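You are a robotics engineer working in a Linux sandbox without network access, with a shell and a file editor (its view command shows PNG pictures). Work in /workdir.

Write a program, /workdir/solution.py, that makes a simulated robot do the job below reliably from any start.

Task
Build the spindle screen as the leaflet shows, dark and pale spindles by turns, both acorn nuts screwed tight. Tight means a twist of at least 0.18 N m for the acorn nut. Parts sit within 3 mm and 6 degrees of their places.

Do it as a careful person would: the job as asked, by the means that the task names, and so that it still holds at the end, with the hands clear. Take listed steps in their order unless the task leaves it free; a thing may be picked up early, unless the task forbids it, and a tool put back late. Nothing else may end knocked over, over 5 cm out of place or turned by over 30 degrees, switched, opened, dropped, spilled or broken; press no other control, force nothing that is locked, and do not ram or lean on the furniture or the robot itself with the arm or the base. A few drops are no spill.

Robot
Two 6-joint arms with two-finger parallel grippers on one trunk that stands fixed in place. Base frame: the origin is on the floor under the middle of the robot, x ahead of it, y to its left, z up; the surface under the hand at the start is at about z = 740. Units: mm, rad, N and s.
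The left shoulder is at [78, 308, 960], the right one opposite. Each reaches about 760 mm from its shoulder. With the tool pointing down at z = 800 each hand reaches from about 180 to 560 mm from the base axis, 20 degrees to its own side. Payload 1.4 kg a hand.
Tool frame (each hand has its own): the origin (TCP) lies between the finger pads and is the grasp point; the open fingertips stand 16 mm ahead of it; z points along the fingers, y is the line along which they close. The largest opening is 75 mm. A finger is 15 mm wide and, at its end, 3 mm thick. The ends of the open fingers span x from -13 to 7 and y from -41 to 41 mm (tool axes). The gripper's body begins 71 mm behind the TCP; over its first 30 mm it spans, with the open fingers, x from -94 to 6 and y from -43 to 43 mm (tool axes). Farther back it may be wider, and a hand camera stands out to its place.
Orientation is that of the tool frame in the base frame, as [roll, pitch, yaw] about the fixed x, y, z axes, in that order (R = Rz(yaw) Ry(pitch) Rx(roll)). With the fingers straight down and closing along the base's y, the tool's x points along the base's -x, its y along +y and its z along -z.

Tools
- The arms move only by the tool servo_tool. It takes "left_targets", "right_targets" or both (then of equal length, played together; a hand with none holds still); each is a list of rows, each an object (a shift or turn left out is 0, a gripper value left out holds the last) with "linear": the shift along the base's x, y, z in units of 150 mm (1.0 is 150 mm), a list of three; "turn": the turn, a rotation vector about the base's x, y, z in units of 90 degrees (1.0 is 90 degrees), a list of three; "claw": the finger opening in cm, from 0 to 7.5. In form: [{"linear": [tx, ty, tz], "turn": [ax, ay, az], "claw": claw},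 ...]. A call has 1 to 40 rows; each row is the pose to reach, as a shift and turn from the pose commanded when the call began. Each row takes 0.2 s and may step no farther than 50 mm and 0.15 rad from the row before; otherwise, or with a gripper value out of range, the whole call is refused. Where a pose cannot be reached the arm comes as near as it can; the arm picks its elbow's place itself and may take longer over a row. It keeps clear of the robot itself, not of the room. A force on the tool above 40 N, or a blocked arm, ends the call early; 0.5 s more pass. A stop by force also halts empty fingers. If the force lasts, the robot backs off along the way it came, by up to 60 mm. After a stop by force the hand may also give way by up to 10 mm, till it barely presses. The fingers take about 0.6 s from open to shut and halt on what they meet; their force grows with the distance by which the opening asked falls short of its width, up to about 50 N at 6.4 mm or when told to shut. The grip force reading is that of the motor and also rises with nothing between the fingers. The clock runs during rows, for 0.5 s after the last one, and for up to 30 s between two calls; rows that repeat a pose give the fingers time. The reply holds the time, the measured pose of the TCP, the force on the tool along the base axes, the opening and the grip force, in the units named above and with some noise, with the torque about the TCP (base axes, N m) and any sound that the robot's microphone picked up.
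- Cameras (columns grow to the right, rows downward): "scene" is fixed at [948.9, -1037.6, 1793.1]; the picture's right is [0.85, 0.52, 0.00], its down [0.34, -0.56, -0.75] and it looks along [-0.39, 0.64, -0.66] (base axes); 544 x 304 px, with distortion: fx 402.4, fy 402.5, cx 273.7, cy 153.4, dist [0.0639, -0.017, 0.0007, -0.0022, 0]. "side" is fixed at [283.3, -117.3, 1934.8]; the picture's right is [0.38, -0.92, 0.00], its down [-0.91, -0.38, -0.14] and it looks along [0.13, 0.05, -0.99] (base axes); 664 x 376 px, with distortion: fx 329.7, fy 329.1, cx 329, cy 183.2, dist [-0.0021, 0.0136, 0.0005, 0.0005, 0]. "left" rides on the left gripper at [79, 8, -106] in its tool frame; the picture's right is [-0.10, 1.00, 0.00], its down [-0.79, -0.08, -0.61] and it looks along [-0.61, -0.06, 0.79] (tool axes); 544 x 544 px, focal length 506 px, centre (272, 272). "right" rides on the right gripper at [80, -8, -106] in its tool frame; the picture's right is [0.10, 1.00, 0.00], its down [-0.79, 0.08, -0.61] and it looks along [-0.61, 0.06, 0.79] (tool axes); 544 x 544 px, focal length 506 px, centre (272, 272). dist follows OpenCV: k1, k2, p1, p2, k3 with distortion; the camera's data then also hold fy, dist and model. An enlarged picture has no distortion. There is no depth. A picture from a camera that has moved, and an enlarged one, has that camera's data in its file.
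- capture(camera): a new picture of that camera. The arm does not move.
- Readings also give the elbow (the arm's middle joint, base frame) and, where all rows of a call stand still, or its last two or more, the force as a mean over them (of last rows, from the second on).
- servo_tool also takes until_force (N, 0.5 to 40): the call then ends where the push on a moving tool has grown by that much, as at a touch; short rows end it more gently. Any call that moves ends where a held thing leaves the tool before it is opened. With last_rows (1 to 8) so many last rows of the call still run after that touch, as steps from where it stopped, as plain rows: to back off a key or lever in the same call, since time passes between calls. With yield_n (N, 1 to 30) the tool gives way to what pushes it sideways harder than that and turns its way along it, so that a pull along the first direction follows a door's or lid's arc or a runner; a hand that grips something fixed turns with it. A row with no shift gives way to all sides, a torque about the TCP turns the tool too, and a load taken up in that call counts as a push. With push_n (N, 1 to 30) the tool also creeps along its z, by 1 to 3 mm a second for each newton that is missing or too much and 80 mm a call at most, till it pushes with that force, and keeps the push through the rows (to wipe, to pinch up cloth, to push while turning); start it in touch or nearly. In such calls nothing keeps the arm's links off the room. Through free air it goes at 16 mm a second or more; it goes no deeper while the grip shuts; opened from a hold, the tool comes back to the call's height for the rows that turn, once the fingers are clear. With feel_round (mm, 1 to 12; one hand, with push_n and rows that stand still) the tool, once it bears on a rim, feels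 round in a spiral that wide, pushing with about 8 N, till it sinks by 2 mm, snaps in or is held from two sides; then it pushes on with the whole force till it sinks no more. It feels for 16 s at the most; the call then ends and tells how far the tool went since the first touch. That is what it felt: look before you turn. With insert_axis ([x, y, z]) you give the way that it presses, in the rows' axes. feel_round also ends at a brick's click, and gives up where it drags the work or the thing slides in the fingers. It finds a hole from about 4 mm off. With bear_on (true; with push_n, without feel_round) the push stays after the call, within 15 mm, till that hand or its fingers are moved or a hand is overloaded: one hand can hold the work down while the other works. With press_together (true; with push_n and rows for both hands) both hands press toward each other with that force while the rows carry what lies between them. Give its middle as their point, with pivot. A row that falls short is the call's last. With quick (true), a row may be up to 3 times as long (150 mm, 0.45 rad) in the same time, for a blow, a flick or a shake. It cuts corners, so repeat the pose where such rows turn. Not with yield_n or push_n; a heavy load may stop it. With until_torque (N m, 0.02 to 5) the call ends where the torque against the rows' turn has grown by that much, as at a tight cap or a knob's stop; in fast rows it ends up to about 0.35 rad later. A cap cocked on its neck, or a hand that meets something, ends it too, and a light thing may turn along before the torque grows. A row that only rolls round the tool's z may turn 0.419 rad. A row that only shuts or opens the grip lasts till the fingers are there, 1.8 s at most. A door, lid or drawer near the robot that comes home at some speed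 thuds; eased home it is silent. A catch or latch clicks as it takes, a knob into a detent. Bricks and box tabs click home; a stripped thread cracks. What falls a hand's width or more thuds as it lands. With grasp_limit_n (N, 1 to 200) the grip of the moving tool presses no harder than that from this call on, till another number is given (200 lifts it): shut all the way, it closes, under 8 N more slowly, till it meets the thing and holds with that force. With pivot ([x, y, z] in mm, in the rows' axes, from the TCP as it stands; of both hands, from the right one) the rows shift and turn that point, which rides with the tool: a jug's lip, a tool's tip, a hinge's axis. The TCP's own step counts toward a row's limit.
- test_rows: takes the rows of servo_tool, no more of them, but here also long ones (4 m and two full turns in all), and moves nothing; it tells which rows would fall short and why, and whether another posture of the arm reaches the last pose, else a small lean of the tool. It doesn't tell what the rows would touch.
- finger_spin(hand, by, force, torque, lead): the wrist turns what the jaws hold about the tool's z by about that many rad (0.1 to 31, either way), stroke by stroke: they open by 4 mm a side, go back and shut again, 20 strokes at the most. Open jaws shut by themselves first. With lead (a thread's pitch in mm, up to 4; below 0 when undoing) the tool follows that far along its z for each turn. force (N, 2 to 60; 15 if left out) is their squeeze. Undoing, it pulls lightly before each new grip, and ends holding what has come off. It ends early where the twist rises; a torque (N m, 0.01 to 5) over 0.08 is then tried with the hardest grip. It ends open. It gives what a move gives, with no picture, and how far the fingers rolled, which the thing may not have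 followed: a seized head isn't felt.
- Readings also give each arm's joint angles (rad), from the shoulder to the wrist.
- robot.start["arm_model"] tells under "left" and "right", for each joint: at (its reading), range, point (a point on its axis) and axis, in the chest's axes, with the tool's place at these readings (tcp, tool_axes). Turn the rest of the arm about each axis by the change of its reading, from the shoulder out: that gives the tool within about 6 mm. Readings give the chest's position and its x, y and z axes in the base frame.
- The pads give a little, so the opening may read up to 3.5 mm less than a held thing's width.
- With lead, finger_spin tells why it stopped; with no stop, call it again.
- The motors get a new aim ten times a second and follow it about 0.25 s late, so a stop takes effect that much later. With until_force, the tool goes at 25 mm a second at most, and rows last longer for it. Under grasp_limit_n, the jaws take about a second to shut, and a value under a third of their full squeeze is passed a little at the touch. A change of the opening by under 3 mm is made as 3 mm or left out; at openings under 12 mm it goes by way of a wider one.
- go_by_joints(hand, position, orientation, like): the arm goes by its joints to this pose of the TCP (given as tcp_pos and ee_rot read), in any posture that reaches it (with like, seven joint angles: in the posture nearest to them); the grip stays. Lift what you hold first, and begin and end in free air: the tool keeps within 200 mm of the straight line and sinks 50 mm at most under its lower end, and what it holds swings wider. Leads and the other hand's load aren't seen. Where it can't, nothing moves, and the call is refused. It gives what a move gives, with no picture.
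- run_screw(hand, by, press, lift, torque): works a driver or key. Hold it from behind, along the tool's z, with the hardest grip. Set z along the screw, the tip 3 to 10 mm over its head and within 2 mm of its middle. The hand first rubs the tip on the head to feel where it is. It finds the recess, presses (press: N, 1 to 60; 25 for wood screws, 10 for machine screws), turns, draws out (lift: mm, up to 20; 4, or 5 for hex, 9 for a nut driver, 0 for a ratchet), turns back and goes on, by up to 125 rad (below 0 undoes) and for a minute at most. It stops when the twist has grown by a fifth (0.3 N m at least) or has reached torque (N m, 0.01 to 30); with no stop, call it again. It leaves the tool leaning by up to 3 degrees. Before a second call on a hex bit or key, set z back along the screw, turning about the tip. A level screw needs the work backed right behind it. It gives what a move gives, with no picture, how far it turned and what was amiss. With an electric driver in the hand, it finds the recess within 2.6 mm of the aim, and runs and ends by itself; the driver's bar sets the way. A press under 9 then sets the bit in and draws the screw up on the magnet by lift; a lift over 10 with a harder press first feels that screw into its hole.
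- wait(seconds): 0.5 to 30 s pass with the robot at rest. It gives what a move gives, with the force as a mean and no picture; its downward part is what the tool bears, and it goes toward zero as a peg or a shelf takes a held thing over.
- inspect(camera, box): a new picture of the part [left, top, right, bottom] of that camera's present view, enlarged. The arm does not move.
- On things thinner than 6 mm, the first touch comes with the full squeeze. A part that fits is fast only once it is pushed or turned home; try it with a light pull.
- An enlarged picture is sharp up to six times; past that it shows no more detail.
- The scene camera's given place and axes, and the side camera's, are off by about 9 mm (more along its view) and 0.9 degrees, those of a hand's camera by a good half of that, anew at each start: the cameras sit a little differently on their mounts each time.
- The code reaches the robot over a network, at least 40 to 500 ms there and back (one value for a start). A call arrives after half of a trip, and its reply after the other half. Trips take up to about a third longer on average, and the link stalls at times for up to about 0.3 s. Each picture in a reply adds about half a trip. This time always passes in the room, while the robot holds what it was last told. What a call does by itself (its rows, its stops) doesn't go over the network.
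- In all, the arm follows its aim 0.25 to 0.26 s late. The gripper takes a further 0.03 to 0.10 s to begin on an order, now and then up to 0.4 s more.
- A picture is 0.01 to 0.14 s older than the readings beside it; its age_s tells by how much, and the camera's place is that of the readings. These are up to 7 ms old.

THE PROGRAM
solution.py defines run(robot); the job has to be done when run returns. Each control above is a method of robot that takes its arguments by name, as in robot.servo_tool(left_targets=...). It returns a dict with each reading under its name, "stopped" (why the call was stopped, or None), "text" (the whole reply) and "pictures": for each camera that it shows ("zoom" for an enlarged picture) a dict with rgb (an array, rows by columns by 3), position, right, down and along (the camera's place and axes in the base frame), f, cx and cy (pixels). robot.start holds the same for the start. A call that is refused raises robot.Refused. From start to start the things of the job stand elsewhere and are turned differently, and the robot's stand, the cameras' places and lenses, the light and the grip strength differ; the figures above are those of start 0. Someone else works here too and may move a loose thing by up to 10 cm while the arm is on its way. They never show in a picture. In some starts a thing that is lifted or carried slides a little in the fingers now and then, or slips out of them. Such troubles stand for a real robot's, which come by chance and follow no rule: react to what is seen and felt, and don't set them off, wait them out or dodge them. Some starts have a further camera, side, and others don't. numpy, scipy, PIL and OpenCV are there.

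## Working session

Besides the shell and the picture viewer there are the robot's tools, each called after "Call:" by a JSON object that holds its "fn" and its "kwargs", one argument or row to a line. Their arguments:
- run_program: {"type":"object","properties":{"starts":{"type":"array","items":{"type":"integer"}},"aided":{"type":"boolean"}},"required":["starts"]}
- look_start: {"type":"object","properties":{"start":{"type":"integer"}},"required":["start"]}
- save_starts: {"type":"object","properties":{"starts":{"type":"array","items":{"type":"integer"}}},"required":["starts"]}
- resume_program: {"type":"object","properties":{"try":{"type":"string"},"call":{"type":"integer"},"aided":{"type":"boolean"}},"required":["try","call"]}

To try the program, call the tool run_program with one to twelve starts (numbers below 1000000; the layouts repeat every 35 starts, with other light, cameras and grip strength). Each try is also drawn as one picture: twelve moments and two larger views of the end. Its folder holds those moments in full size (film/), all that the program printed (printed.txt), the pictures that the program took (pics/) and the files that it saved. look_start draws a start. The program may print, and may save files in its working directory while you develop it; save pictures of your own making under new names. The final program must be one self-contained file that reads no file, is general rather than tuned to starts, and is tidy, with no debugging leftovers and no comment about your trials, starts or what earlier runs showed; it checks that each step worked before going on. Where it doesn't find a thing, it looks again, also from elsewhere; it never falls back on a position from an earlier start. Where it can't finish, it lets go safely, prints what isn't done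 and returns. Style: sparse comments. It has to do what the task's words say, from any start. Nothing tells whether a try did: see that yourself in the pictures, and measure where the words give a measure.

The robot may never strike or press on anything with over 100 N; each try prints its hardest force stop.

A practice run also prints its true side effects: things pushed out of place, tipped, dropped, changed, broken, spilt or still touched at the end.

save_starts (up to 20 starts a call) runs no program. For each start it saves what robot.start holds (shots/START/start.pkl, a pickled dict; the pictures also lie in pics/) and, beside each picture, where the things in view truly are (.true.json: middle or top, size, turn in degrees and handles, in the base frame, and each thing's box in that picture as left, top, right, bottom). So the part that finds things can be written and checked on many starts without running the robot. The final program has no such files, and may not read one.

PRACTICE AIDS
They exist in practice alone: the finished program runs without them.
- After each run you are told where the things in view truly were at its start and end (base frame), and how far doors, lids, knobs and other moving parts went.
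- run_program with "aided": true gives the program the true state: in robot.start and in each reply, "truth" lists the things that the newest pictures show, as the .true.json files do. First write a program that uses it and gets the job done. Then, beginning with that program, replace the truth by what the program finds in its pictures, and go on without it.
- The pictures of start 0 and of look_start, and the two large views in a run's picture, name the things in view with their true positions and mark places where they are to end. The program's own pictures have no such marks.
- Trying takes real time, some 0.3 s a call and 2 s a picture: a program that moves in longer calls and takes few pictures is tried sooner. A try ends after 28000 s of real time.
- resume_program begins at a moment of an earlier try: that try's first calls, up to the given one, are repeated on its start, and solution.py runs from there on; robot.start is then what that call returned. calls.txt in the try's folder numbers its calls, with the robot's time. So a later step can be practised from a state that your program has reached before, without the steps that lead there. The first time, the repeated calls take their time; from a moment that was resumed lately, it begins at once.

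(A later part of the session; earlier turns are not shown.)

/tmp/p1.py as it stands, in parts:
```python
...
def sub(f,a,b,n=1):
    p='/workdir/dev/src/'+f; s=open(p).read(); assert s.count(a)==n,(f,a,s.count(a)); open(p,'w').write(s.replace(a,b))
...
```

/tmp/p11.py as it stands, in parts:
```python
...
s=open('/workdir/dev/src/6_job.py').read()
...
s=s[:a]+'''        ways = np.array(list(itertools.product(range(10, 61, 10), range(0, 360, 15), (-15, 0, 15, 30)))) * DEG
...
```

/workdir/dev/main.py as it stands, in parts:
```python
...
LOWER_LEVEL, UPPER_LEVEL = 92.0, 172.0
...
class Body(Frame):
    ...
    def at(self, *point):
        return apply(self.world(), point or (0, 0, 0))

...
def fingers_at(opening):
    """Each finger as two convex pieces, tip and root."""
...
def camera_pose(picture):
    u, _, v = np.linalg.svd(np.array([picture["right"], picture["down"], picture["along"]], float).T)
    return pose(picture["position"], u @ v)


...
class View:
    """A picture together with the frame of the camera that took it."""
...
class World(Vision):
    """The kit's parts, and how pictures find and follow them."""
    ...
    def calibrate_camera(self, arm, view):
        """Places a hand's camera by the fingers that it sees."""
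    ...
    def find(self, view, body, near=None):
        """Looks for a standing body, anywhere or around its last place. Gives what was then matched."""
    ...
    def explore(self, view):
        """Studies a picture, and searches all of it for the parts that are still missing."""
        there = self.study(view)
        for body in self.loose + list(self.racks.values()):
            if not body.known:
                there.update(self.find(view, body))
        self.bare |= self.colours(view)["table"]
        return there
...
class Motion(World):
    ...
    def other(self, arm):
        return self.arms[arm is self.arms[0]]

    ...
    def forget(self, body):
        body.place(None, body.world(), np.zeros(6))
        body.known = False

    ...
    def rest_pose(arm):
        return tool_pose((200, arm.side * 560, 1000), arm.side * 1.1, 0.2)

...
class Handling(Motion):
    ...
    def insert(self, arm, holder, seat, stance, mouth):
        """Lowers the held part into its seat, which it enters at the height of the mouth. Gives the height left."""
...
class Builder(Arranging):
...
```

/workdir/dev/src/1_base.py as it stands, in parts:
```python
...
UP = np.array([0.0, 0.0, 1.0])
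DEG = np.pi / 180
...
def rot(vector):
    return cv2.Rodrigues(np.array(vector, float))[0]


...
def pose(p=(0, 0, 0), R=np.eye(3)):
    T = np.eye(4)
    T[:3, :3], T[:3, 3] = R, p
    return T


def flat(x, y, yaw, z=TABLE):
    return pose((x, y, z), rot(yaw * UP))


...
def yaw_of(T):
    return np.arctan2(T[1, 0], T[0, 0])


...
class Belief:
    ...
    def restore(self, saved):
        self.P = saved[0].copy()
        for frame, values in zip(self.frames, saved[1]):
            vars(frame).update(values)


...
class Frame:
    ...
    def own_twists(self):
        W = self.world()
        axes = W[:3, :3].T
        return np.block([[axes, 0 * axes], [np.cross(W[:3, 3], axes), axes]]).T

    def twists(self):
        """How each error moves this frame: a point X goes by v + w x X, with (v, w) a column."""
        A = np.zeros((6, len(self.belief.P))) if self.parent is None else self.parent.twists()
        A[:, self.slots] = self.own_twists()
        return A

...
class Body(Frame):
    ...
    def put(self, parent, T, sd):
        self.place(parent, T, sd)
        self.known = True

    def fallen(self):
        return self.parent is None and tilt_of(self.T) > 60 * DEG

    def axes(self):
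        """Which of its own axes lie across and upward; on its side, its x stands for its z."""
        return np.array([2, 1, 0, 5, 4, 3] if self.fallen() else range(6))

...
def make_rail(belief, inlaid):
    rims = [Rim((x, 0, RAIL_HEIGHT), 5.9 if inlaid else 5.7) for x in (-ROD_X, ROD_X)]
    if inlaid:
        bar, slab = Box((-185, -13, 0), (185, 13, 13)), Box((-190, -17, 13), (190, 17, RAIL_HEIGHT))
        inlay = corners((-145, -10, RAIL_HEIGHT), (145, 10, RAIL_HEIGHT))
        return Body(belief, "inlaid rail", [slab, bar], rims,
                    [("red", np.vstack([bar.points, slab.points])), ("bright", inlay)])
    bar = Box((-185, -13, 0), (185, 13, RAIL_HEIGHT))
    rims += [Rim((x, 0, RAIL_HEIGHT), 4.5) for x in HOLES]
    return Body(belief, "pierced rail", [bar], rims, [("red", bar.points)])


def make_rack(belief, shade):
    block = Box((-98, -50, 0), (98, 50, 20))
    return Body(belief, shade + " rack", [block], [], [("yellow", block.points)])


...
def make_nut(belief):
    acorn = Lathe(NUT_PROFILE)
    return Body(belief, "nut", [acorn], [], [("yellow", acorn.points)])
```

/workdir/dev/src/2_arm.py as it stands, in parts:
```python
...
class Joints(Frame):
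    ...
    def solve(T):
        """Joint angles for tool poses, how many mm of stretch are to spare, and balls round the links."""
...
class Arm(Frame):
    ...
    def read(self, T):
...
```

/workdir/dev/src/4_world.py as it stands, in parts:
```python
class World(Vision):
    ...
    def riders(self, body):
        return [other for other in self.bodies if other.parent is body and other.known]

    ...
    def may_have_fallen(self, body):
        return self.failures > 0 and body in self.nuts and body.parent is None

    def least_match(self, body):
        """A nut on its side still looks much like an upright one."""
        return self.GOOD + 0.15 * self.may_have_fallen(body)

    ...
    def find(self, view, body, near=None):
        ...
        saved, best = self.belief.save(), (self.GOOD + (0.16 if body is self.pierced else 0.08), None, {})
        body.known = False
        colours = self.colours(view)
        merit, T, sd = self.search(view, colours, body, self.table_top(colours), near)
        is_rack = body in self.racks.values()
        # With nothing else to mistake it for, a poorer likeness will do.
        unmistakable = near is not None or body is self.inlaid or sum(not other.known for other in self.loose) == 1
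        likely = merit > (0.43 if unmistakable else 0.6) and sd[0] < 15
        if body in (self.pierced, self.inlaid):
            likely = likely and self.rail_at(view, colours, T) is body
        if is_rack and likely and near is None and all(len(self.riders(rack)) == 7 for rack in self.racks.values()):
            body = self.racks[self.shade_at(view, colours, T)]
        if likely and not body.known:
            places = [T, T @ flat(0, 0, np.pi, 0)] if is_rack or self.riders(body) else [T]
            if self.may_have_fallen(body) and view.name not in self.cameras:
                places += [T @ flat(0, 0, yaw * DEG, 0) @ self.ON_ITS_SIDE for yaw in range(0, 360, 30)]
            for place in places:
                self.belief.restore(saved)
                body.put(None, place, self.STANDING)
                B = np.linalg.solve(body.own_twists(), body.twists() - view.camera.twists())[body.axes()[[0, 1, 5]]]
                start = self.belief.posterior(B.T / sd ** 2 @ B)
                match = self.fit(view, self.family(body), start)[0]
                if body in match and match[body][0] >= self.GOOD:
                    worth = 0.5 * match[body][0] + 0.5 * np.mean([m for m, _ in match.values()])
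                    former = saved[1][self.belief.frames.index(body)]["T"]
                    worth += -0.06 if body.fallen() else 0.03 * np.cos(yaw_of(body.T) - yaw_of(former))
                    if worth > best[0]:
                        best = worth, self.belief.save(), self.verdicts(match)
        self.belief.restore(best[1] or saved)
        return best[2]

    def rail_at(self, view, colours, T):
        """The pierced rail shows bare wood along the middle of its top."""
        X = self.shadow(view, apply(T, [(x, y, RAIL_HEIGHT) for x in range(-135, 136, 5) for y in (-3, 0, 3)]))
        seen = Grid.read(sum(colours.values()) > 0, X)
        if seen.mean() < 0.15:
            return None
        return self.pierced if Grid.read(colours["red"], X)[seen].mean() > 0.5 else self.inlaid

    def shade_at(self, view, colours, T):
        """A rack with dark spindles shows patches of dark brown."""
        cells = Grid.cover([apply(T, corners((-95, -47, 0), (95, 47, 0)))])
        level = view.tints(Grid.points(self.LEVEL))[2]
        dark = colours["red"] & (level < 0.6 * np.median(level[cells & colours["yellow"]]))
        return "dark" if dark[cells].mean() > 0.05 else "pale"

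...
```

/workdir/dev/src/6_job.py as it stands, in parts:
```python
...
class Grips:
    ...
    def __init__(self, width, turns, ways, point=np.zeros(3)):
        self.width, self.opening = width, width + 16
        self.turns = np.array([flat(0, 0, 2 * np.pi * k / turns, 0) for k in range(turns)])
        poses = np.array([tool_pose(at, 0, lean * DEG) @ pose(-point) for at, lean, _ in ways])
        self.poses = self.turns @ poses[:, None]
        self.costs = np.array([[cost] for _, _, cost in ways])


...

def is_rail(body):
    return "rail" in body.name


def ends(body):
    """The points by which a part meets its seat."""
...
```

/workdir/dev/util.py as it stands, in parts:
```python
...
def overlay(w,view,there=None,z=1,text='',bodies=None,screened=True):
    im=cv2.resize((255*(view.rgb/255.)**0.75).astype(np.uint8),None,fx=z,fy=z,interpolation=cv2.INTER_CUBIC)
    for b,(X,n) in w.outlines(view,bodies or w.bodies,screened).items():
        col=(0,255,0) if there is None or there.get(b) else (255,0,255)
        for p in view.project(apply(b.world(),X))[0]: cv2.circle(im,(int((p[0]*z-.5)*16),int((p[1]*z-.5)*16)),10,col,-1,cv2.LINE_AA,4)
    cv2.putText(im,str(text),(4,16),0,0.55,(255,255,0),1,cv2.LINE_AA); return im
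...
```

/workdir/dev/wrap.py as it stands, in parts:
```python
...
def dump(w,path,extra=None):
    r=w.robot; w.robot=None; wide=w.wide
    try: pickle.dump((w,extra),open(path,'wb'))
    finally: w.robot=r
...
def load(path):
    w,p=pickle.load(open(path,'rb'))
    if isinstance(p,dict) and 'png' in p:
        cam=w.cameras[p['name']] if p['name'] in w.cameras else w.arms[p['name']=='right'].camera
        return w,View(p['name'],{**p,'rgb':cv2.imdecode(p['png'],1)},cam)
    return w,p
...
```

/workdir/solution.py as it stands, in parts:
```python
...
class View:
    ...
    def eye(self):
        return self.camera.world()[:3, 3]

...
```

```bash
cd /workdir/runs/030_start1236/pics; L=$(ls | grep png | sort -n | tail -44); echo $L; python /workdir/tools_mont.py /tmp/m.png 6 280 $(echo $L | tr ' ' '\n' | head -24); sed -n '/^class Frame/,/^class Belief/p;/^class Belief/,/^class [A-Z]/p' /workdir/dev/src/1_base.py | head -130
```

```text
631_right.png 634_right.png 642_zoom.png 643_zoom.png 647_right.png 649_right.png 652_right.png 658_left.png 660_left.png 671_right.png 678_left.png 679_zoom.png 680_zoom.png 685_right.png 687_right.png 692_left.png 695_left.png 697_right.png 699_left.png 701_right.png 704_left.png 707_left.png 709_right.png 711_left.png 713_right.png 716_left.png 719_left.png 721_right.png 723_right.png 725_right.png 727_left.png 730_left.png 732_left.png 742_right.png 749_left.png 755_right.png 757_right.png 766_right.png 772_left.png 775_left.png 777_left.png 788_right.png 791_right.png 793_right.png
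class Belief:
    """Joint Gaussian over small errors of all frames."""

    def __init__(self):
        self.frames, self.P = [], np.zeros((0, 0))

    def add(self, frame, count):
        self.frames.append(frame)
        self.P = np.pad(self.P, (0, count))
        return np.arange(len(self.P) - count, len(self.P))

    def nudge(self, delta):
        for frame in self.frames:
            if delta[frame.slots].any():
                frame.nudge(delta[frame.slots])

    def posterior(self, information):
        P = np.linalg.solve(np.eye(len(self.P)) + self.P @ information, self.P)
        return (P + P.T) / 2

    def save(self):
        return self.P.copy(), [dict(vars(frame)) for frame in self.frames]

    def restore(self, saved):
        self.P = saved[0].copy()
        for frame, values in zip(self.frames, saved[1]):
            vars(frame).update(values)


def spread(across, up, tilt, turn):
    """Standard deviations of a pose, from mm and degrees."""
    return np.array([across, across, up, tilt * DEG, tilt * DEG, turn * DEG])


class Frame:
class Frame:
    def __init__(self, belief, parent, T, sd):
        self.belief, self.slots = belief, belief.add(self, len(sd))
        self.place(parent, T, sd)

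    def place(self, parent, T, sd):
        self.parent, self.T = parent, T
        self.belief.P[self.slots], self.belief.P[:, self.slots] = 0, 0
        self.loosen(sd)

    def attach(self, parent):
        """Hands the frame to a new parent as it stands, with what is known of it."""
        A = self.twists() - (0 if parent is None else parent.twists())
        self.parent, self.T = parent, self.world() if parent is None else inv(parent.world()) @ self.world()
        J = np.eye(len(self.belief.P))
        J[self.slots] = np.linalg.solve(self.own_twists(), A)
        self.belief.P = J @ self.belief.P @ J.T

    def loosen(self, sd):
        self.belief.P[self.slots, self.slots] += np.square(sd)

    def nudge(self, delta):
        self.T = self.T @ pose(delta[:3], rot(delta[3:]))

    def world(self):
        return self.T if self.parent is None else self.parent.world() @ self.T

    def own_twists(self):
        W = self.world()
        axes = W[:3, :3].T
        return np.block([[axes, 0 * axes], [np.cross(W[:3, 3], axes), axes]]).T

    def twists(self):
        """How each error moves this frame: a point X goes by v + w x X, with (v, w) a column."""
        A = np.zeros((6, len(self.belief.P))) if self.parent is None else self.parent.twists()
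        A[:, self.slots] = self.own_twists()
        return A

    def doubt(self, other, point):
        """Largest standard deviation of one of this frame's points, relative to another frame."""
        A = self.twists() - other.twists()
        A = A[:3] + np.cross(A[3:].T, apply(self.world(), point)).T
        return np.sqrt(np.linalg.eigvalsh(A @ self.belief.P @ A.T)[-1])


class Body(Frame):
    def __init__(self, belief, name, solids, rims=(), patches=()):
        super().__init__(belief, None, pose(), np.zeros(6))
        self.name, self.solids, self.rims, self.patches = name, solids, list(rims), patches
        self.known = False
        self.points = np.vstack([solid.points for solid in solids])
        self.balls = np.vstack([solid.balls() for solid in solids if type(solid) is not Hull] or [np.zeros((0, 4))])

    def put(self, parent, T, sd):
        self.place(parent, T, sd)
        self.known = True

    def fallen(self):
        return self.parent is None and tilt_of(self.T) > 60 * DEG

    def axes(self):
        """Which of its own axes lie across and upward; on its side, its x stands for its z."""
        return np.array([2, 1, 0, 5, 4, 3] if self.fallen() else range(6))

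    def loosen(self, sd):
        super().loosen(np.array(sd)[self.axes()])

    def present(self):
        return self.known and (not isinstance(self.parent, Body) or self.parent.present())

    def root(self):
        return self.parent.root() if isinstance(self.parent, Body) else self

    def at(self, *point):
        return apply(self.world(), point or (0, 0, 0))

    def cloud(self, T=None):
        return np.c_[apply(self.world() if T is None else T, self.balls[:, :3]), self.balls[:, 3]]


class Trunk:
    """The robot's platform, shoulders and mast."""

    def __init__(self, front):
        self.platform = Box((-300, -432, 795), (front, 432, 859))
        posts = [(60, -300, 1010, 42), (60, 300, 1010, 42), (-45, 0, 1500, 52)]
        self.solids = [self.platform] + [Lathe([(r, 859), (r, top)], (x, y, 0)) for x, y, top, r in posts]
        rim = [(front, y) for y in range(-432, 433, 9)] + [(x, y) for x in range(0, front, 9) for y in (-432, 432)]
        self.cloud = np.array([(x, y, z, 0) for x, y in rim for z in (795, 859)] +
                              [(x, y, z, r) for x, y, top, r in posts for z in range(870, top - 10, 20)], float)


# With a margin for what the cameras don't know of its place, and as the robot's own guard has it.
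TRUNK, GUARD = Trunk(170), Trunk(162)
```

View /tmp/m.png

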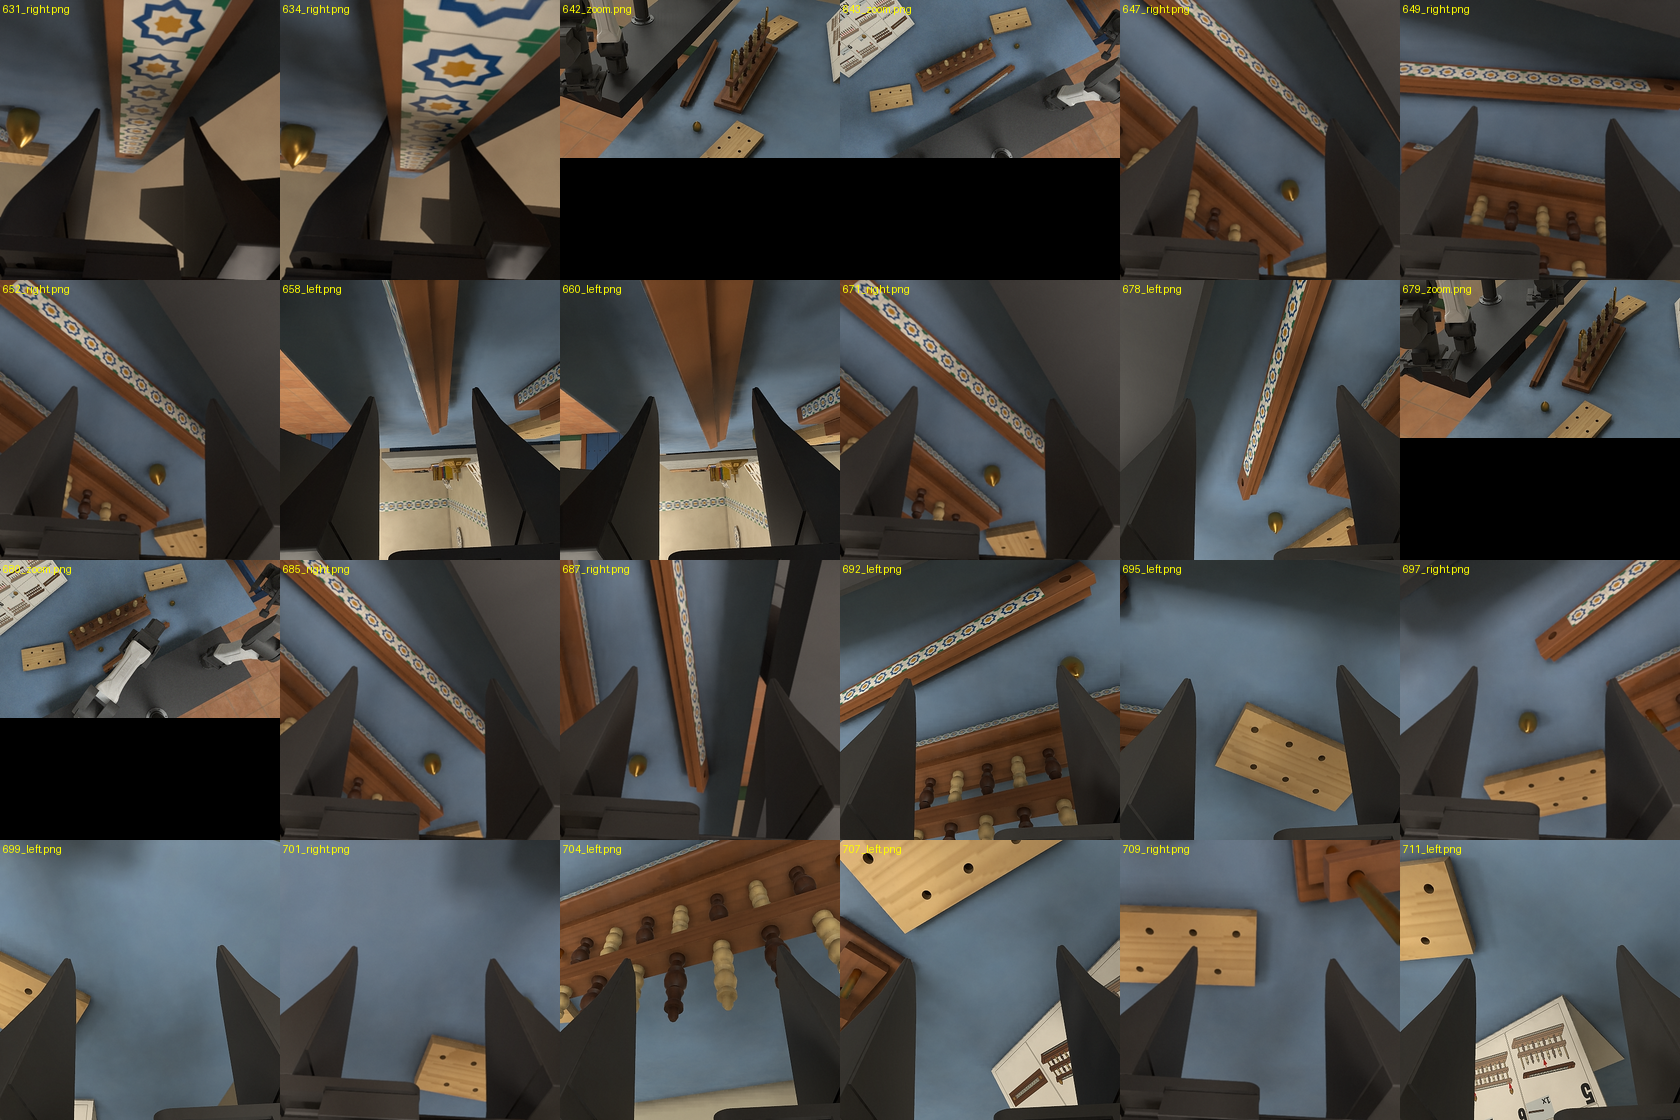

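```bash
cd /workdir; cp -r dev/src dev/src_030; cat /tmp/p1.py | head -12; grep -n "ON_ITS_SIDE\|axes()\|fallen" dev/src/*.py | cut -c1-190; cat dev/util.py | head -60; cat runs/030_start1236/pics/647_right.json; ls runs/030_start1236/pics | grep png | head -24 | tr '\n' ' '; ls shots | tr '\n' ' '; grep -n "class Box" -A28 dev/src/1_base.py; grep -n "class Rim" -A22 dev/src/1_base.py
```

```text
import re
def sub(f,a,b,n=1):
    p='/workdir/dev/src/'+f; s=open(p).read(); assert s.count(a)==n,(f,a,s.count(a)); open(p,'w').write(s.replace(a,b))
sub('1_base.py','import itertools\nfrom functools','import itertools\nfrom contextlib import suppress\nfrom functools')
sub('2_arm.py','''        self.reading, self.opening, self.held = None, None, None
        self.note(start)''','''        self.reading, self.opening, self.held, self.calibrated = None, None, None, False
        self.update(start)''')
sub('2_arm.py','    def note(self, reply):','    def update(self, reply):')
sub('2_arm.py','''        self.read(pose(reply[self.name + "_tcp_pos"], Rotation.from_euler("xyz", reply[self.name + "_ee_rot"]).as_matrix()))''',
'''        self.squeeze = reply[self.name + "_gripper_force"]
        R = Rotation.from_euler("xyz", reply[self.name + "_ee_rot"]).as_matrix()
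        self.read(pose(reply[self.name + "_tcp_pos"], R))''')
dev/src/1_base.py:357:    def fallen(self):
dev/src/1_base.py:362:        return np.array([2, 1, 0, 5, 4, 3] if self.fallen() else range(6))
dev/src/1_base.py:365:        super().loosen(np.array(sd)[self.axes()])
dev/src/4_world.py:6:    ON_ITS_SIDE = pose((-14, 0, 13), rot((0, np.pi / 2, 0)))
dev/src/4_world.py:95:    def may_have_fallen(self, body):
dev/src/4_world.py:100:        return self.GOOD + 0.15 * self.may_have_fallen(body)
dev/src/4_world.py:141:            if self.may_have_fallen(body) and view.name not in self.cameras:
dev/src/4_world.py:142:                places += [T @ flat(0, 0, yaw * DEG, 0) @ self.ON_ITS_SIDE for yaw in range(0, 360, 30)]
dev/src/4_world.py:146:                B = np.linalg.solve(body.own_twists(), body.twists() - view.camera.twists())[body.axes()[[0, 1, 5]]]
dev/src/4_world.py:152:                    worth += -0.06 if body.fallen() else 0.03 * np.cos(yaw_of(body.T) - yaw_of(former))
dev/src/6_job.py:106:            if not is_rail(body) and not body.fallen():
dev/src/6_job.py:327:            if body in self.nuts and (body.fallen() or body.parent in self.arms):
dev/src/6_job.py:328:                # Let go at a slant, a fallen nut rights itself. It may have to be swung round on its side first.
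dev/src/6_job.py:329:                ways += [pose(4.4 * UP, rot((0, 25 * DEG, 0))), self.ON_ITS_SIDE]
dev/src/6_job.py:332:            if not body.fallen():
dev/src/6_job.py:582:            if body.fallen() and not any(arm.held for arm in self.arms):
import os; os.environ['OMP_NUM_THREADS']='1'; os.environ['OPENBLAS_NUM_THREADS']='1'
import sys,pickle,json,glob,time; sys.path.insert(0,'/workdir/dev')
import main as M; from main import *
from show import sheet,lab,plot
cv2.setNumThreads(1)
np.set_printoptions(precision=2,suppress=True,linewidth=170)
def truth(s):
    import calib
    tr={}
    for f in glob.glob(f'/workdir/shots/{s%35}/pics/*.true.json'):
        for t in json.load(open(f))['things']: tr[(t['name'],tuple(t['centre']))]=t
    T=calib.truth_poses(list(tr.values()))
    return {'plinth':T['screen plinth'],'pierced rail':T['pierced rail'],'inlaid rail':T['inlaid rail'],'dark rack':T['ball spindle'],'pale rack':T['bobbin spindle']}
def undist(p):
    if 'dist' not in p: return p
    K=np.array([[p['f'],0,p['cx']-.5],[0,p['fy'],p['cy']-.5],[0,0,1]]); K2=K.copy(); K2[1,1]=p['f']
    return {**p,'rgb':cv2.undistort(p['rgb'],K,np.array(p['dist']),None,K2)}
def overlay(w,view,there=None,z=1,text='',bodies=None,screened=True):
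    im=cv2.resize((255*(view.rgb/255.)**0.75).astype(np.uint8),None,fx=z,fy=z,interpolation=cv2.INTER_CUBIC)
    for b,(X,n) in w.outlines(view,bodies or w.bodies,screened).items():
        col=(0,255,0) if there is None or there.get(b) else (255,0,255)
        for p in view.project(apply(b.world(),X))[0]: cv2.circle(im,(int((p[0]*z-.5)*16),int((p[1]*z-.5)*16)),10,col,-1,cv2.LINE_AA,4)
    cv2.putText(im,str(text),(4,16),0,0.55,(255,255,0),1,cv2.LINE_AA); return im
def classes(c):
    im=np.zeros(Grid.SHAPE+(3,),np.uint8)
    for k,col in(('table',(40,60,160)),('red',(220,40,40)),('yellow',(230,220,40)),('bright',(255,255,255))): im[c[k]]=col
    return np.ascontiguousarray(im[::-1,::-1])
{"position": [213.3, -149.6, 1057.1], "right": [-0.7791, 0.6246, 0.0544], "down": [0.5864, 0.6953, 0.4154], "along": [0.2217, 0.3556, -0.908], "f": 506.4, "cx": 272.0, "cy": 272.0, "age_s": 0.044}000_left.png 000_right.png 000_scene.png 000_side.png 002_zoom.png 003_zoom.png 007_left.png 010_left.png 012_left.png 015_left.png 017_left.png 023_right.png 026_right.png 028_right.png 031_right.png 035_right.png 042_left.png 044_left.png 048_left.png 054_left.png 065_left.png 069_left.png 071_left.png 078_right.png 0 1 10 11 12 13 14 15 16 17 18 19 2 20 21 22 23 24 25 26 27 28 29 3 30 31 32 33 34 4 5 6 7 8 9 158:class Box(Hull):
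159-    def __init__(self, lo, hi, bevel=0.0):
160-        super().__init__(corners(lo, hi))
161-        self.lo, self.hi, self.bevel = np.array(lo, float), np.array(hi, float), bevel
162-
163-    def outline(self, eye, step):
164-        lo, hi, found = self.lo + self.bevel, self.hi - self.bevel, []
165-        for a, sb, sc in itertools.product(range(3), (-1, 1), (-1, 1)):
166-            b, c = (a + 1) % 3, (a + 2) % 3
167-            p = np.zeros(3)
168-            p[b], p[c] = (hi if sb > 0 else lo)[b], (hi if sc > 0 else lo)[c]
169-            faces = int(sb * (eye[b] - p[b]) > 0) + int(sc * (eye[c] - p[c]) > 0)
170-            if faces == 1 or (faces == 2 and not self.bevel):
171-                t = np.arange(lo[a] + step / 2, hi[a], step)
172-                D = np.tile(np.eye(3)[a], (len(t), 1))
173-                X = p + t[:, None] * D
174-                N = unit(np.cross(D, X - eye))
175-                N *= np.sign(N[:, b] * sb + N[:, c] * sc + 1e-9)[:, None]
176-                found.append((X + self.bevel * N, D, N))
177-        return found
178-
179-    def hides(self, X, eye):
180-        return super().hides(X, eye, 0.3 * self.bevel + 0.05)
181-
182-    def balls(self):
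183-        x, y = (np.linspace(a, b, int((b - a) / 14) + 2) for a, b in zip(self.lo[:2], self.hi[:2]))
184-        return np.array([(a, b, self.hi[2], 0) for a in x for b in y])
185-
186-
187:class Rim:
188-    def __init__(self, at, radius):
189-        self.at, self.radius = np.array(at, float), radius
190-
191-    def outline(self, eye, step):
192-        if eye[2] - self.at[2] < 0.2 * norm(eye - self.at) or step > 2.5 * self.radius:
193-            return []
194-        a = np.arange(16) * np.pi / 8
195-        N = np.c_[np.cos(a), np.sin(a), 0 * a]
196-        return [(self.at + self.radius * N, np.cross(UP, N), N)]
197-
198-
199-class Lathe:
200-    def __init__(self, profile, at=(0, 0, 0)):
201-        self.r, self.z = np.array(profile, float).T
202-        self.at = np.array(at, float)
203-        self.levels = np.unique(np.r_[np.arange(self.z[0], self.z[-1]), self.z])
204-        self.radii = np.maximum(*(np.interp(self.levels + d, self.z, self.r) for d in (-1e-3, 1e-3)))
205-        self.points = self.at + np.array([(r * np.cos(a), r * np.sin(a), z)
206-                                          for r, z in profile for a in np.arange(8) * np.pi / 4])
207-
208-    def outline(self, eye, step):
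209-        e = eye - self.at
```

Call:
{"fn": "save_starts", "kwargs": {
  "starts": [1236,1228]
}}

```text
shots/1236: start.pkl, pics/000_scene.true.json, pics/000_right.true.json, pics/000_left.true.json, pics/000_side.true.json
shots/1228: start.pkl, pics/000_scene.true.json, pics/000_right.true.json, pics/000_left.true.json, pics/000_side.true.json
```

```bash
cd /workdir; cmp solution.py dev/clean_030.py && echo "solution intact"; diff -r dev/src dev/src_030 && echo "src unchanged"
cat > /tmp/p19.py <<'E'
exec(open('/tmp/p1.py').read().split("sub('1_base.py'")[0])
sub('1_base.py','''    def __init__(self, belief, name, solids, rims=(), patches=()):
        super().__init__(belief, None, pose(), np.zeros(6))
        self.name, self.solids, self.rims, self.patches = name, solids, list(rims), patches
        self.known = False
''','''    def __init__(self, belief, name, solids, rims=(), patches=(), on_side=None):
        super().__init__(belief, None, pose(), np.zeros(6))
        self.name, self.solids, self.rims, self.patches = name, solids, list(rims), patches
        self.known, self.on_side = False, on_side
''')
sub('1_base.py','''    def axes(self):
        """Which of its own axes lie across and upward; on its side, its x stands for its z."""
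        return np.array([2, 1, 0, 5, 4, 3] if self.fallen() else range(6))

    def loosen(self, sd):
        super().loosen(np.array(sd)[self.axes()])
''','''    def level(self):
        """Takes a twist from its own axes to upright ones, which differ once it has fallen."""
        return np.kron(np.eye(2), rot(-yaw_of(self.T) * UP) @ self.T[:3, :3] if self.fallen() else np.eye(3))

    def loosen(self, sd):
        self.belief.P[np.ix_(self.slots, self.slots)] += self.level().T * np.square(sd) @ self.level()
''')
sub('1_base.py','''                    [("red", np.vstack([bar.points, slab.points])), ("bright", inlay)])''',
'''                    [("red", np.vstack([bar.points, slab.points])), ("bright", inlay)],
                    pose((0, 11, 12.4), rot((73 * DEG, 0, 0))))''')
sub('1_base.py','''    return Body(belief, "pierced rail", [bar], rims, [("red", bar.points)])''',
'''    return Body(belief, "pierced rail", [bar], rims, [("red", bar.points)], pose((0, 11, 13), rot((90 * DEG, 0, 0))))''')
sub('1_base.py','''[("yellow", acorn.points)])''','''[("yellow", acorn.points)], pose((-14, 0, 13), rot((0, 90 * DEG, 0))))''')
sub('4_world.py','''    ON_ITS_SIDE = pose((-14, 0, 13), rot((0, np.pi / 2, 0)))
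''','')
sub('4_world.py','''self.failures > 0 and body in self.nuts and body.parent is None''','''self.failures > 0 and body.on_side is not None and body.parent is None''')
sub('4_world.py','''A nut on its side still''','''A part on its side still''')
sub('4_world.py','''        if body in (self.pierced, self.inlaid):
            likely = likely and self.rail_at(view, colours, T) is body
        if is_rack and likely and near is None and all(len(self.riders(rack)) == 7 for rack in self.racks.values()):
            body = self.racks[self.shade_at(view, colours, T)]
        if likely and not body.known:
            places = [T, T @ flat(0, 0, np.pi, 0)] if is_rack or self.riders(body) else [T]
            if self.may_have_fallen(body) and view.name not in self.cameras:
                places += [T @ flat(0, 0, yaw * DEG, 0) @ self.ON_ITS_SIDE for yaw in range(0, 360, 30)]
            for place in places:
                self.belief.restore(saved)
                body.put(None, place, self.STANDING)
                B = np.linalg.solve(body.own_twists(), body.twists() - view.camera.twists())[body.axes()[[0, 1, 5]]]
''','''        if is_rack and likely and near is None and all(len(self.riders(rack)) == 7 for rack in self.racks.values()):
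            body = self.racks[self.shade_at(view, colours, T)]
        if likely and not body.known:
            places = [T, T @ flat(0, 0, np.pi, 0)] if is_rack or self.riders(body) else [T]
            if is_rail(body) and self.rail_at(view, colours, T) is not body:
                places = []
            if self.may_have_fallen(body) and view.name not in self.cameras:
                yaws = np.arange(0, 360, 180 if is_rail(body) else 30) * DEG
                places += [T @ flat(0, 0, yaw, 0) @ body.on_side for yaw in yaws]
            for place in places:
                self.belief.restore(saved)
                body.put(None, place, self.STANDING)
                B = body.level()[[0, 1, 5]] @ np.linalg.solve(body.own_twists(), body.twists() - view.camera.twists())
''')
sub('6_job.py','''def is_rail(body):
    return "rail" in body.name


''','')
sub('1_base.py','''def make_rack(belief, shade):''','''def is_rail(body):
    return "rail" in body.name


def make_rack(belief, shade):''')
sub('6_job.py','self.ON_ITS_SIDE]','body.on_side]')
E
python /tmp/p19.py && sh dev/build.sh; grep -n "def yaw_of" -A3 dev/src/1_base.py; grep -n "def flat" -A3 dev/src/1_base.py;  grep -n "def tool_pose" -A6 dev/src/1_base.py dev/src/2_arm.py; grep -n "def read" -A14 dev/src/2_arm.py; grep -n "def update" -A14 dev/src/2_arm.py; cat runs/030_start1236/pics/002_zoom.json; ls runs/027_start1168 | head -40 | tr '\n' ' '; ls runs/027_start1168/ov | wc -l
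```

```text
solution intact
src unchanged
109:def yaw_of(T):
110-    return np.arctan2(T[1, 0], T[0, 0])
111-
112-
66:def flat(x, y, yaw, z=TABLE):
67-    return pose((x, y, z), rot(yaw * UP))
68-
69-
dev/src/1_base.py:117:def tool_pose(p, heading, lean):
dev/src/1_base.py-118-    """Fingers down and the camera looking along heading; lean swings the fingers that way."""
dev/src/1_base.py-119-    return pose(p, rot(heading * UP) @ rot((0, -lean, 0)) @ np.diag([-1.0, 1.0, -1.0]))
dev/src/1_base.py-120-
dev/src/1_base.py-121-
dev/src/1_base.py-122-def corners(lo, hi):
dev/src/1_base.py-123-    return np.array(list(itertools.product(*zip(lo, hi))), float)
114:    def read(self, T):
115-        if self.reading is not None:
116-            keep = np.exp(-way(self.reading, T) / 25)
117-            self.T = pose(keep * self.T[:3, 3], rot(keep * rotvec(self.T[:3, :3])))
118-            self.belief.P[self.slots] *= keep
119-            self.belief.P[:, self.slots] *= keep
120-            self.loosen(self.WANDER * np.sqrt(1 - keep ** 2))
121-        self.reading = T
122-        self.joints.follow(Joints.solve(inv(self.foot) @ T)[0])
123-
124:    def reading_for(self, T):
125-        """What the readings say when the tool is truly at T."""
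126-        q = self.posture(T @ inv(self.T))
127-        errors = self.joints.error_map(q.reshape(-1, 6).mean(0)) @ self.joints.errors
128-        return self.foot @ Joints.chain(q - errors)[6]
129-
130-    def reach(self, T):
131-        """About how many mm the poses lie inside the arm's reach, and the links' balls there."""
132-        q, spare, balls = Joints.solve(inv(self.base.T) @ T)
133-        q = q - self.joints.map @ self.joints.errors
134-        balls[..., :3] = apply(self.base.T, balls[..., :3])
135-        return np.minimum(spare - 4, 200 * np.minimum(q - LOWEST, HIGHEST - q).min(-1)), balls
136-
137-    def within_limits(self, command):
138-        q = Joints.solve(inv(self.foot) @ command)[0]
105:    def update(self, reply):
106-        opening = reply[self.name + "_opening"]
107-        if opening != self.opening:
108-            self.opening, self.fingers = opening, fingers_at(opening)
109-        self.force, self.twist = np.array(reply[self.name + "_wrist_force"]), reply[self.name + "_moment"][2]
110-        self.squeeze = reply[self.name + "_gripper_force"]
111-        R = Rotation.from_euler("xyz", reply[self.name + "_ee_rot"]).as_matrix()
112-        self.read(pose(reply[self.name + "_tcp_pos"], R))
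113-
114-    def read(self, T):
115-        if self.reading is not None:
116-            keep = np.exp(-way(self.reading, T) / 25)
117-            self.T = pose(keep * self.T[:3, 3], rot(keep * rotvec(self.T[:3, :3])))
118-            self.belief.P[self.slots] *= keep
119-            self.belief.P[:, self.slots] *= keep
{"position": [186.7, 62.7, 1867.8], "right": [-0.4558, -0.8901, 0.0], "down": [-0.8686, 0.4448, -0.2181], "along": [0.1941, -0.0994, -0.9759], "f": 475.6, "cx": 342.7, "cy": 183.5, "age_s": 0.07}calls.txt ck_01.pkl ck_02.pkl ck_03.pkl ck_04.pkl ck_05.pkl ck_06.pkl ck_07.pkl ck_08.pkl ck_09.pkl ck_10.pkl ck_11.pkl ck_12.pkl ck_13.pkl ck_14.pkl ck_15.pkl ck_16.pkl ck_17.pkl ck_18.pkl ck_19.pkl ck_20.pkl ck_21.pkl ck_22.pkl ck_23.pkl ck_24.pkl ck_25.pkl film film.png log.txt ov pics printed.txt solution.py 346
```

```bash
cd /workdir; cat > /tmp/t_side.py <<'E'
import sys; sys.path.insert(0,'/workdir/dev')
from util import *
from PIL import Image
import copy
R='/workdir/runs/030_start1236/pics/'
class Rb: start=pickle.load(open('/workdir/shots/1236/start.pkl','rb'))
w=Builder(Rb())
def view(n,opening=75):
    f=glob.glob(R+'%03d_*.png'%n)[0]; p=json.load(open(f[:-3]+'json')); p['rgb']=np.array(Image.open(f).convert('RGB'))
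    for k in('position','right','down','along'): p[k]=np.array(p[k])
    name=f[:-4].split('_')[-1]
    if name=='zoom':
        name=min(w.cameras,key=lambda c:norm(w.cameras[c].T[:3,3]-p['position'])); return View(name,p,w.cameras[name])
    arm=w.arms[name=='right']; arm.read(camera_pose(p)@inv(arm.mount)); arm.opening=opening; arm.fingers=fingers_at(opening)
    o=w.other(arm); o.read(w.rest_pose(o))
    v=View(name,p,arm.camera)
    if not arm.calibrated: arm.calibrated=w.calibrate_camera(arm,v)
    return v
for a in w.arms: a.read(w.rest_pose(a))
for n in (2,3,7,10,12,15,17,23,26,28,31,35):
    th=w.explore(view(n)); print(n,len(th),sum(th.values()))
print([(b.name,b.at().round()) for b in w.loose])
for b in w.spindles+[w.plinth,w.pierced,w.inlaid]+w.nuts: w.forget(b)
for a in w.arms: a.read(w.rest_pose(a))
v=view(643); print(w.find(v,w.plinth),w.plinth.at())
w.pierced.put(w.plinth,pose(LOWER_LEVEL*UP),w.SEATED)
w.failures=1
for n in(642,643): print(n,[(b.name,b.at().round()) for b in w.explore(view(n))])
w.robot=None; pickle.dump(w,open('/tmp/w1236.pkl','wb'))
fit=World.fit
def fit2(s,view,bodies,*a,**k):
    r=fit(s,view,bodies,*a,**k)
    if s.inlaid in r[0]: print('      fit',len(bodies),'roll %.0f'%np.degrees(np.arctan2(s.inlaid.T[2,1],s.inlaid.T[2,2])),'yaw %.0f'%np.degrees(yaw_of(s.inlaid.T)),'%.2f %d'%r[0][s.inlaid],'sur %.0f'%r[1],s.inlaid.at().round(1))
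    return r
World.fit=fit2
ims=[]
for n,op in((647,75),(649,75),(652,75),(658,50),(671,75),(678,75),(685,75),(687,75),(692,75)):
    w=pickle.load(open('/tmp/w1236.pkl','rb'))
    if not w.inlaid.known: print('unknown')
    v=view(n,op); print(n); th=w.explore(v); print('  ->',th.get(w.inlaid),w.inlaid.fallen()); ims.append(overlay(w,v,th,text=n))
cv2.imwrite('/tmp/m.png',cv2.resize(np.vstack([np.hstack(ims[i:i+3]) for i in(0,3,6)]),None,fx=.8,fy=.8,interpolation=cv2.INTER_AREA)[...,::-1])
E
python /tmp/t_side.py
```

```text
2 21 21
3 21 21
7 9 9
10 4 4
12 2 2
15 10 10
17 3 3
23 9 9
26 2 2
28 2 2
31 4 4
35 9 9
[('plinth', array([511., -23., 740.])), ('pierced rail', array([281., -60., 740.])), ('inlaid rail', array([182., -17., 740.])), ('dark rack', array([409., 333., 740.])), ('pale rack', array([ 501., -370.,  740.])), ('nut', array([ 367., -334.,  740.])), ('nut', array([369., 103., 740.]))]
{<main.Body object at 0x7f72bb39a270>: np.True_} [417.66 -15.74 740.  ]
642 [('plinth', array([417., -16., 740.])), ('pierced rail', array([417., -16., 832.])), ('dark rack', array([409., 333., 740.])), ('pale rack', array([ 501., -370.,  740.])), ('nut', array([ 368., -334.,  740.]))]
643 [('plinth', array([417., -16., 740.])), ('pierced rail', array([417., -16., 832.])), ('dark rack', array([410., 333., 740.])), ('pale rack', array([ 501., -370.,  740.])), ('nut', array([ 368., -334.,  740.])), ('nut', array([321.,  79., 740.]))]
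unknown
647
  -> None False
unknown
649
      fit 1 roll 0 yaw 99 0.77 164 sur 1 [252.8 -79.7 740. ]
      fit 1 roll 73 yaw 99 0.42 152 sur 0 [249.4 -77.9 752.4]
      fit 1 roll 73 yaw -81 0.78 217 sur 1 [263.9 -75.4 752.4]
  -> True False
unknown
652
  -> None False
unknown
658
  -> None False
unknown
671
  -> None False
unknown
678
  -> None False
unknown
685
  -> None False
unknown
687
      fit 1 roll 73 yaw 99 0.59 193 sur 0 [255.1 -80.2 752.4]
      fit 1 roll 73 yaw -81 0.65 206 sur 0 [268.5 -74.7 752.4]
  -> True True
unknown
692
  -> None False
```

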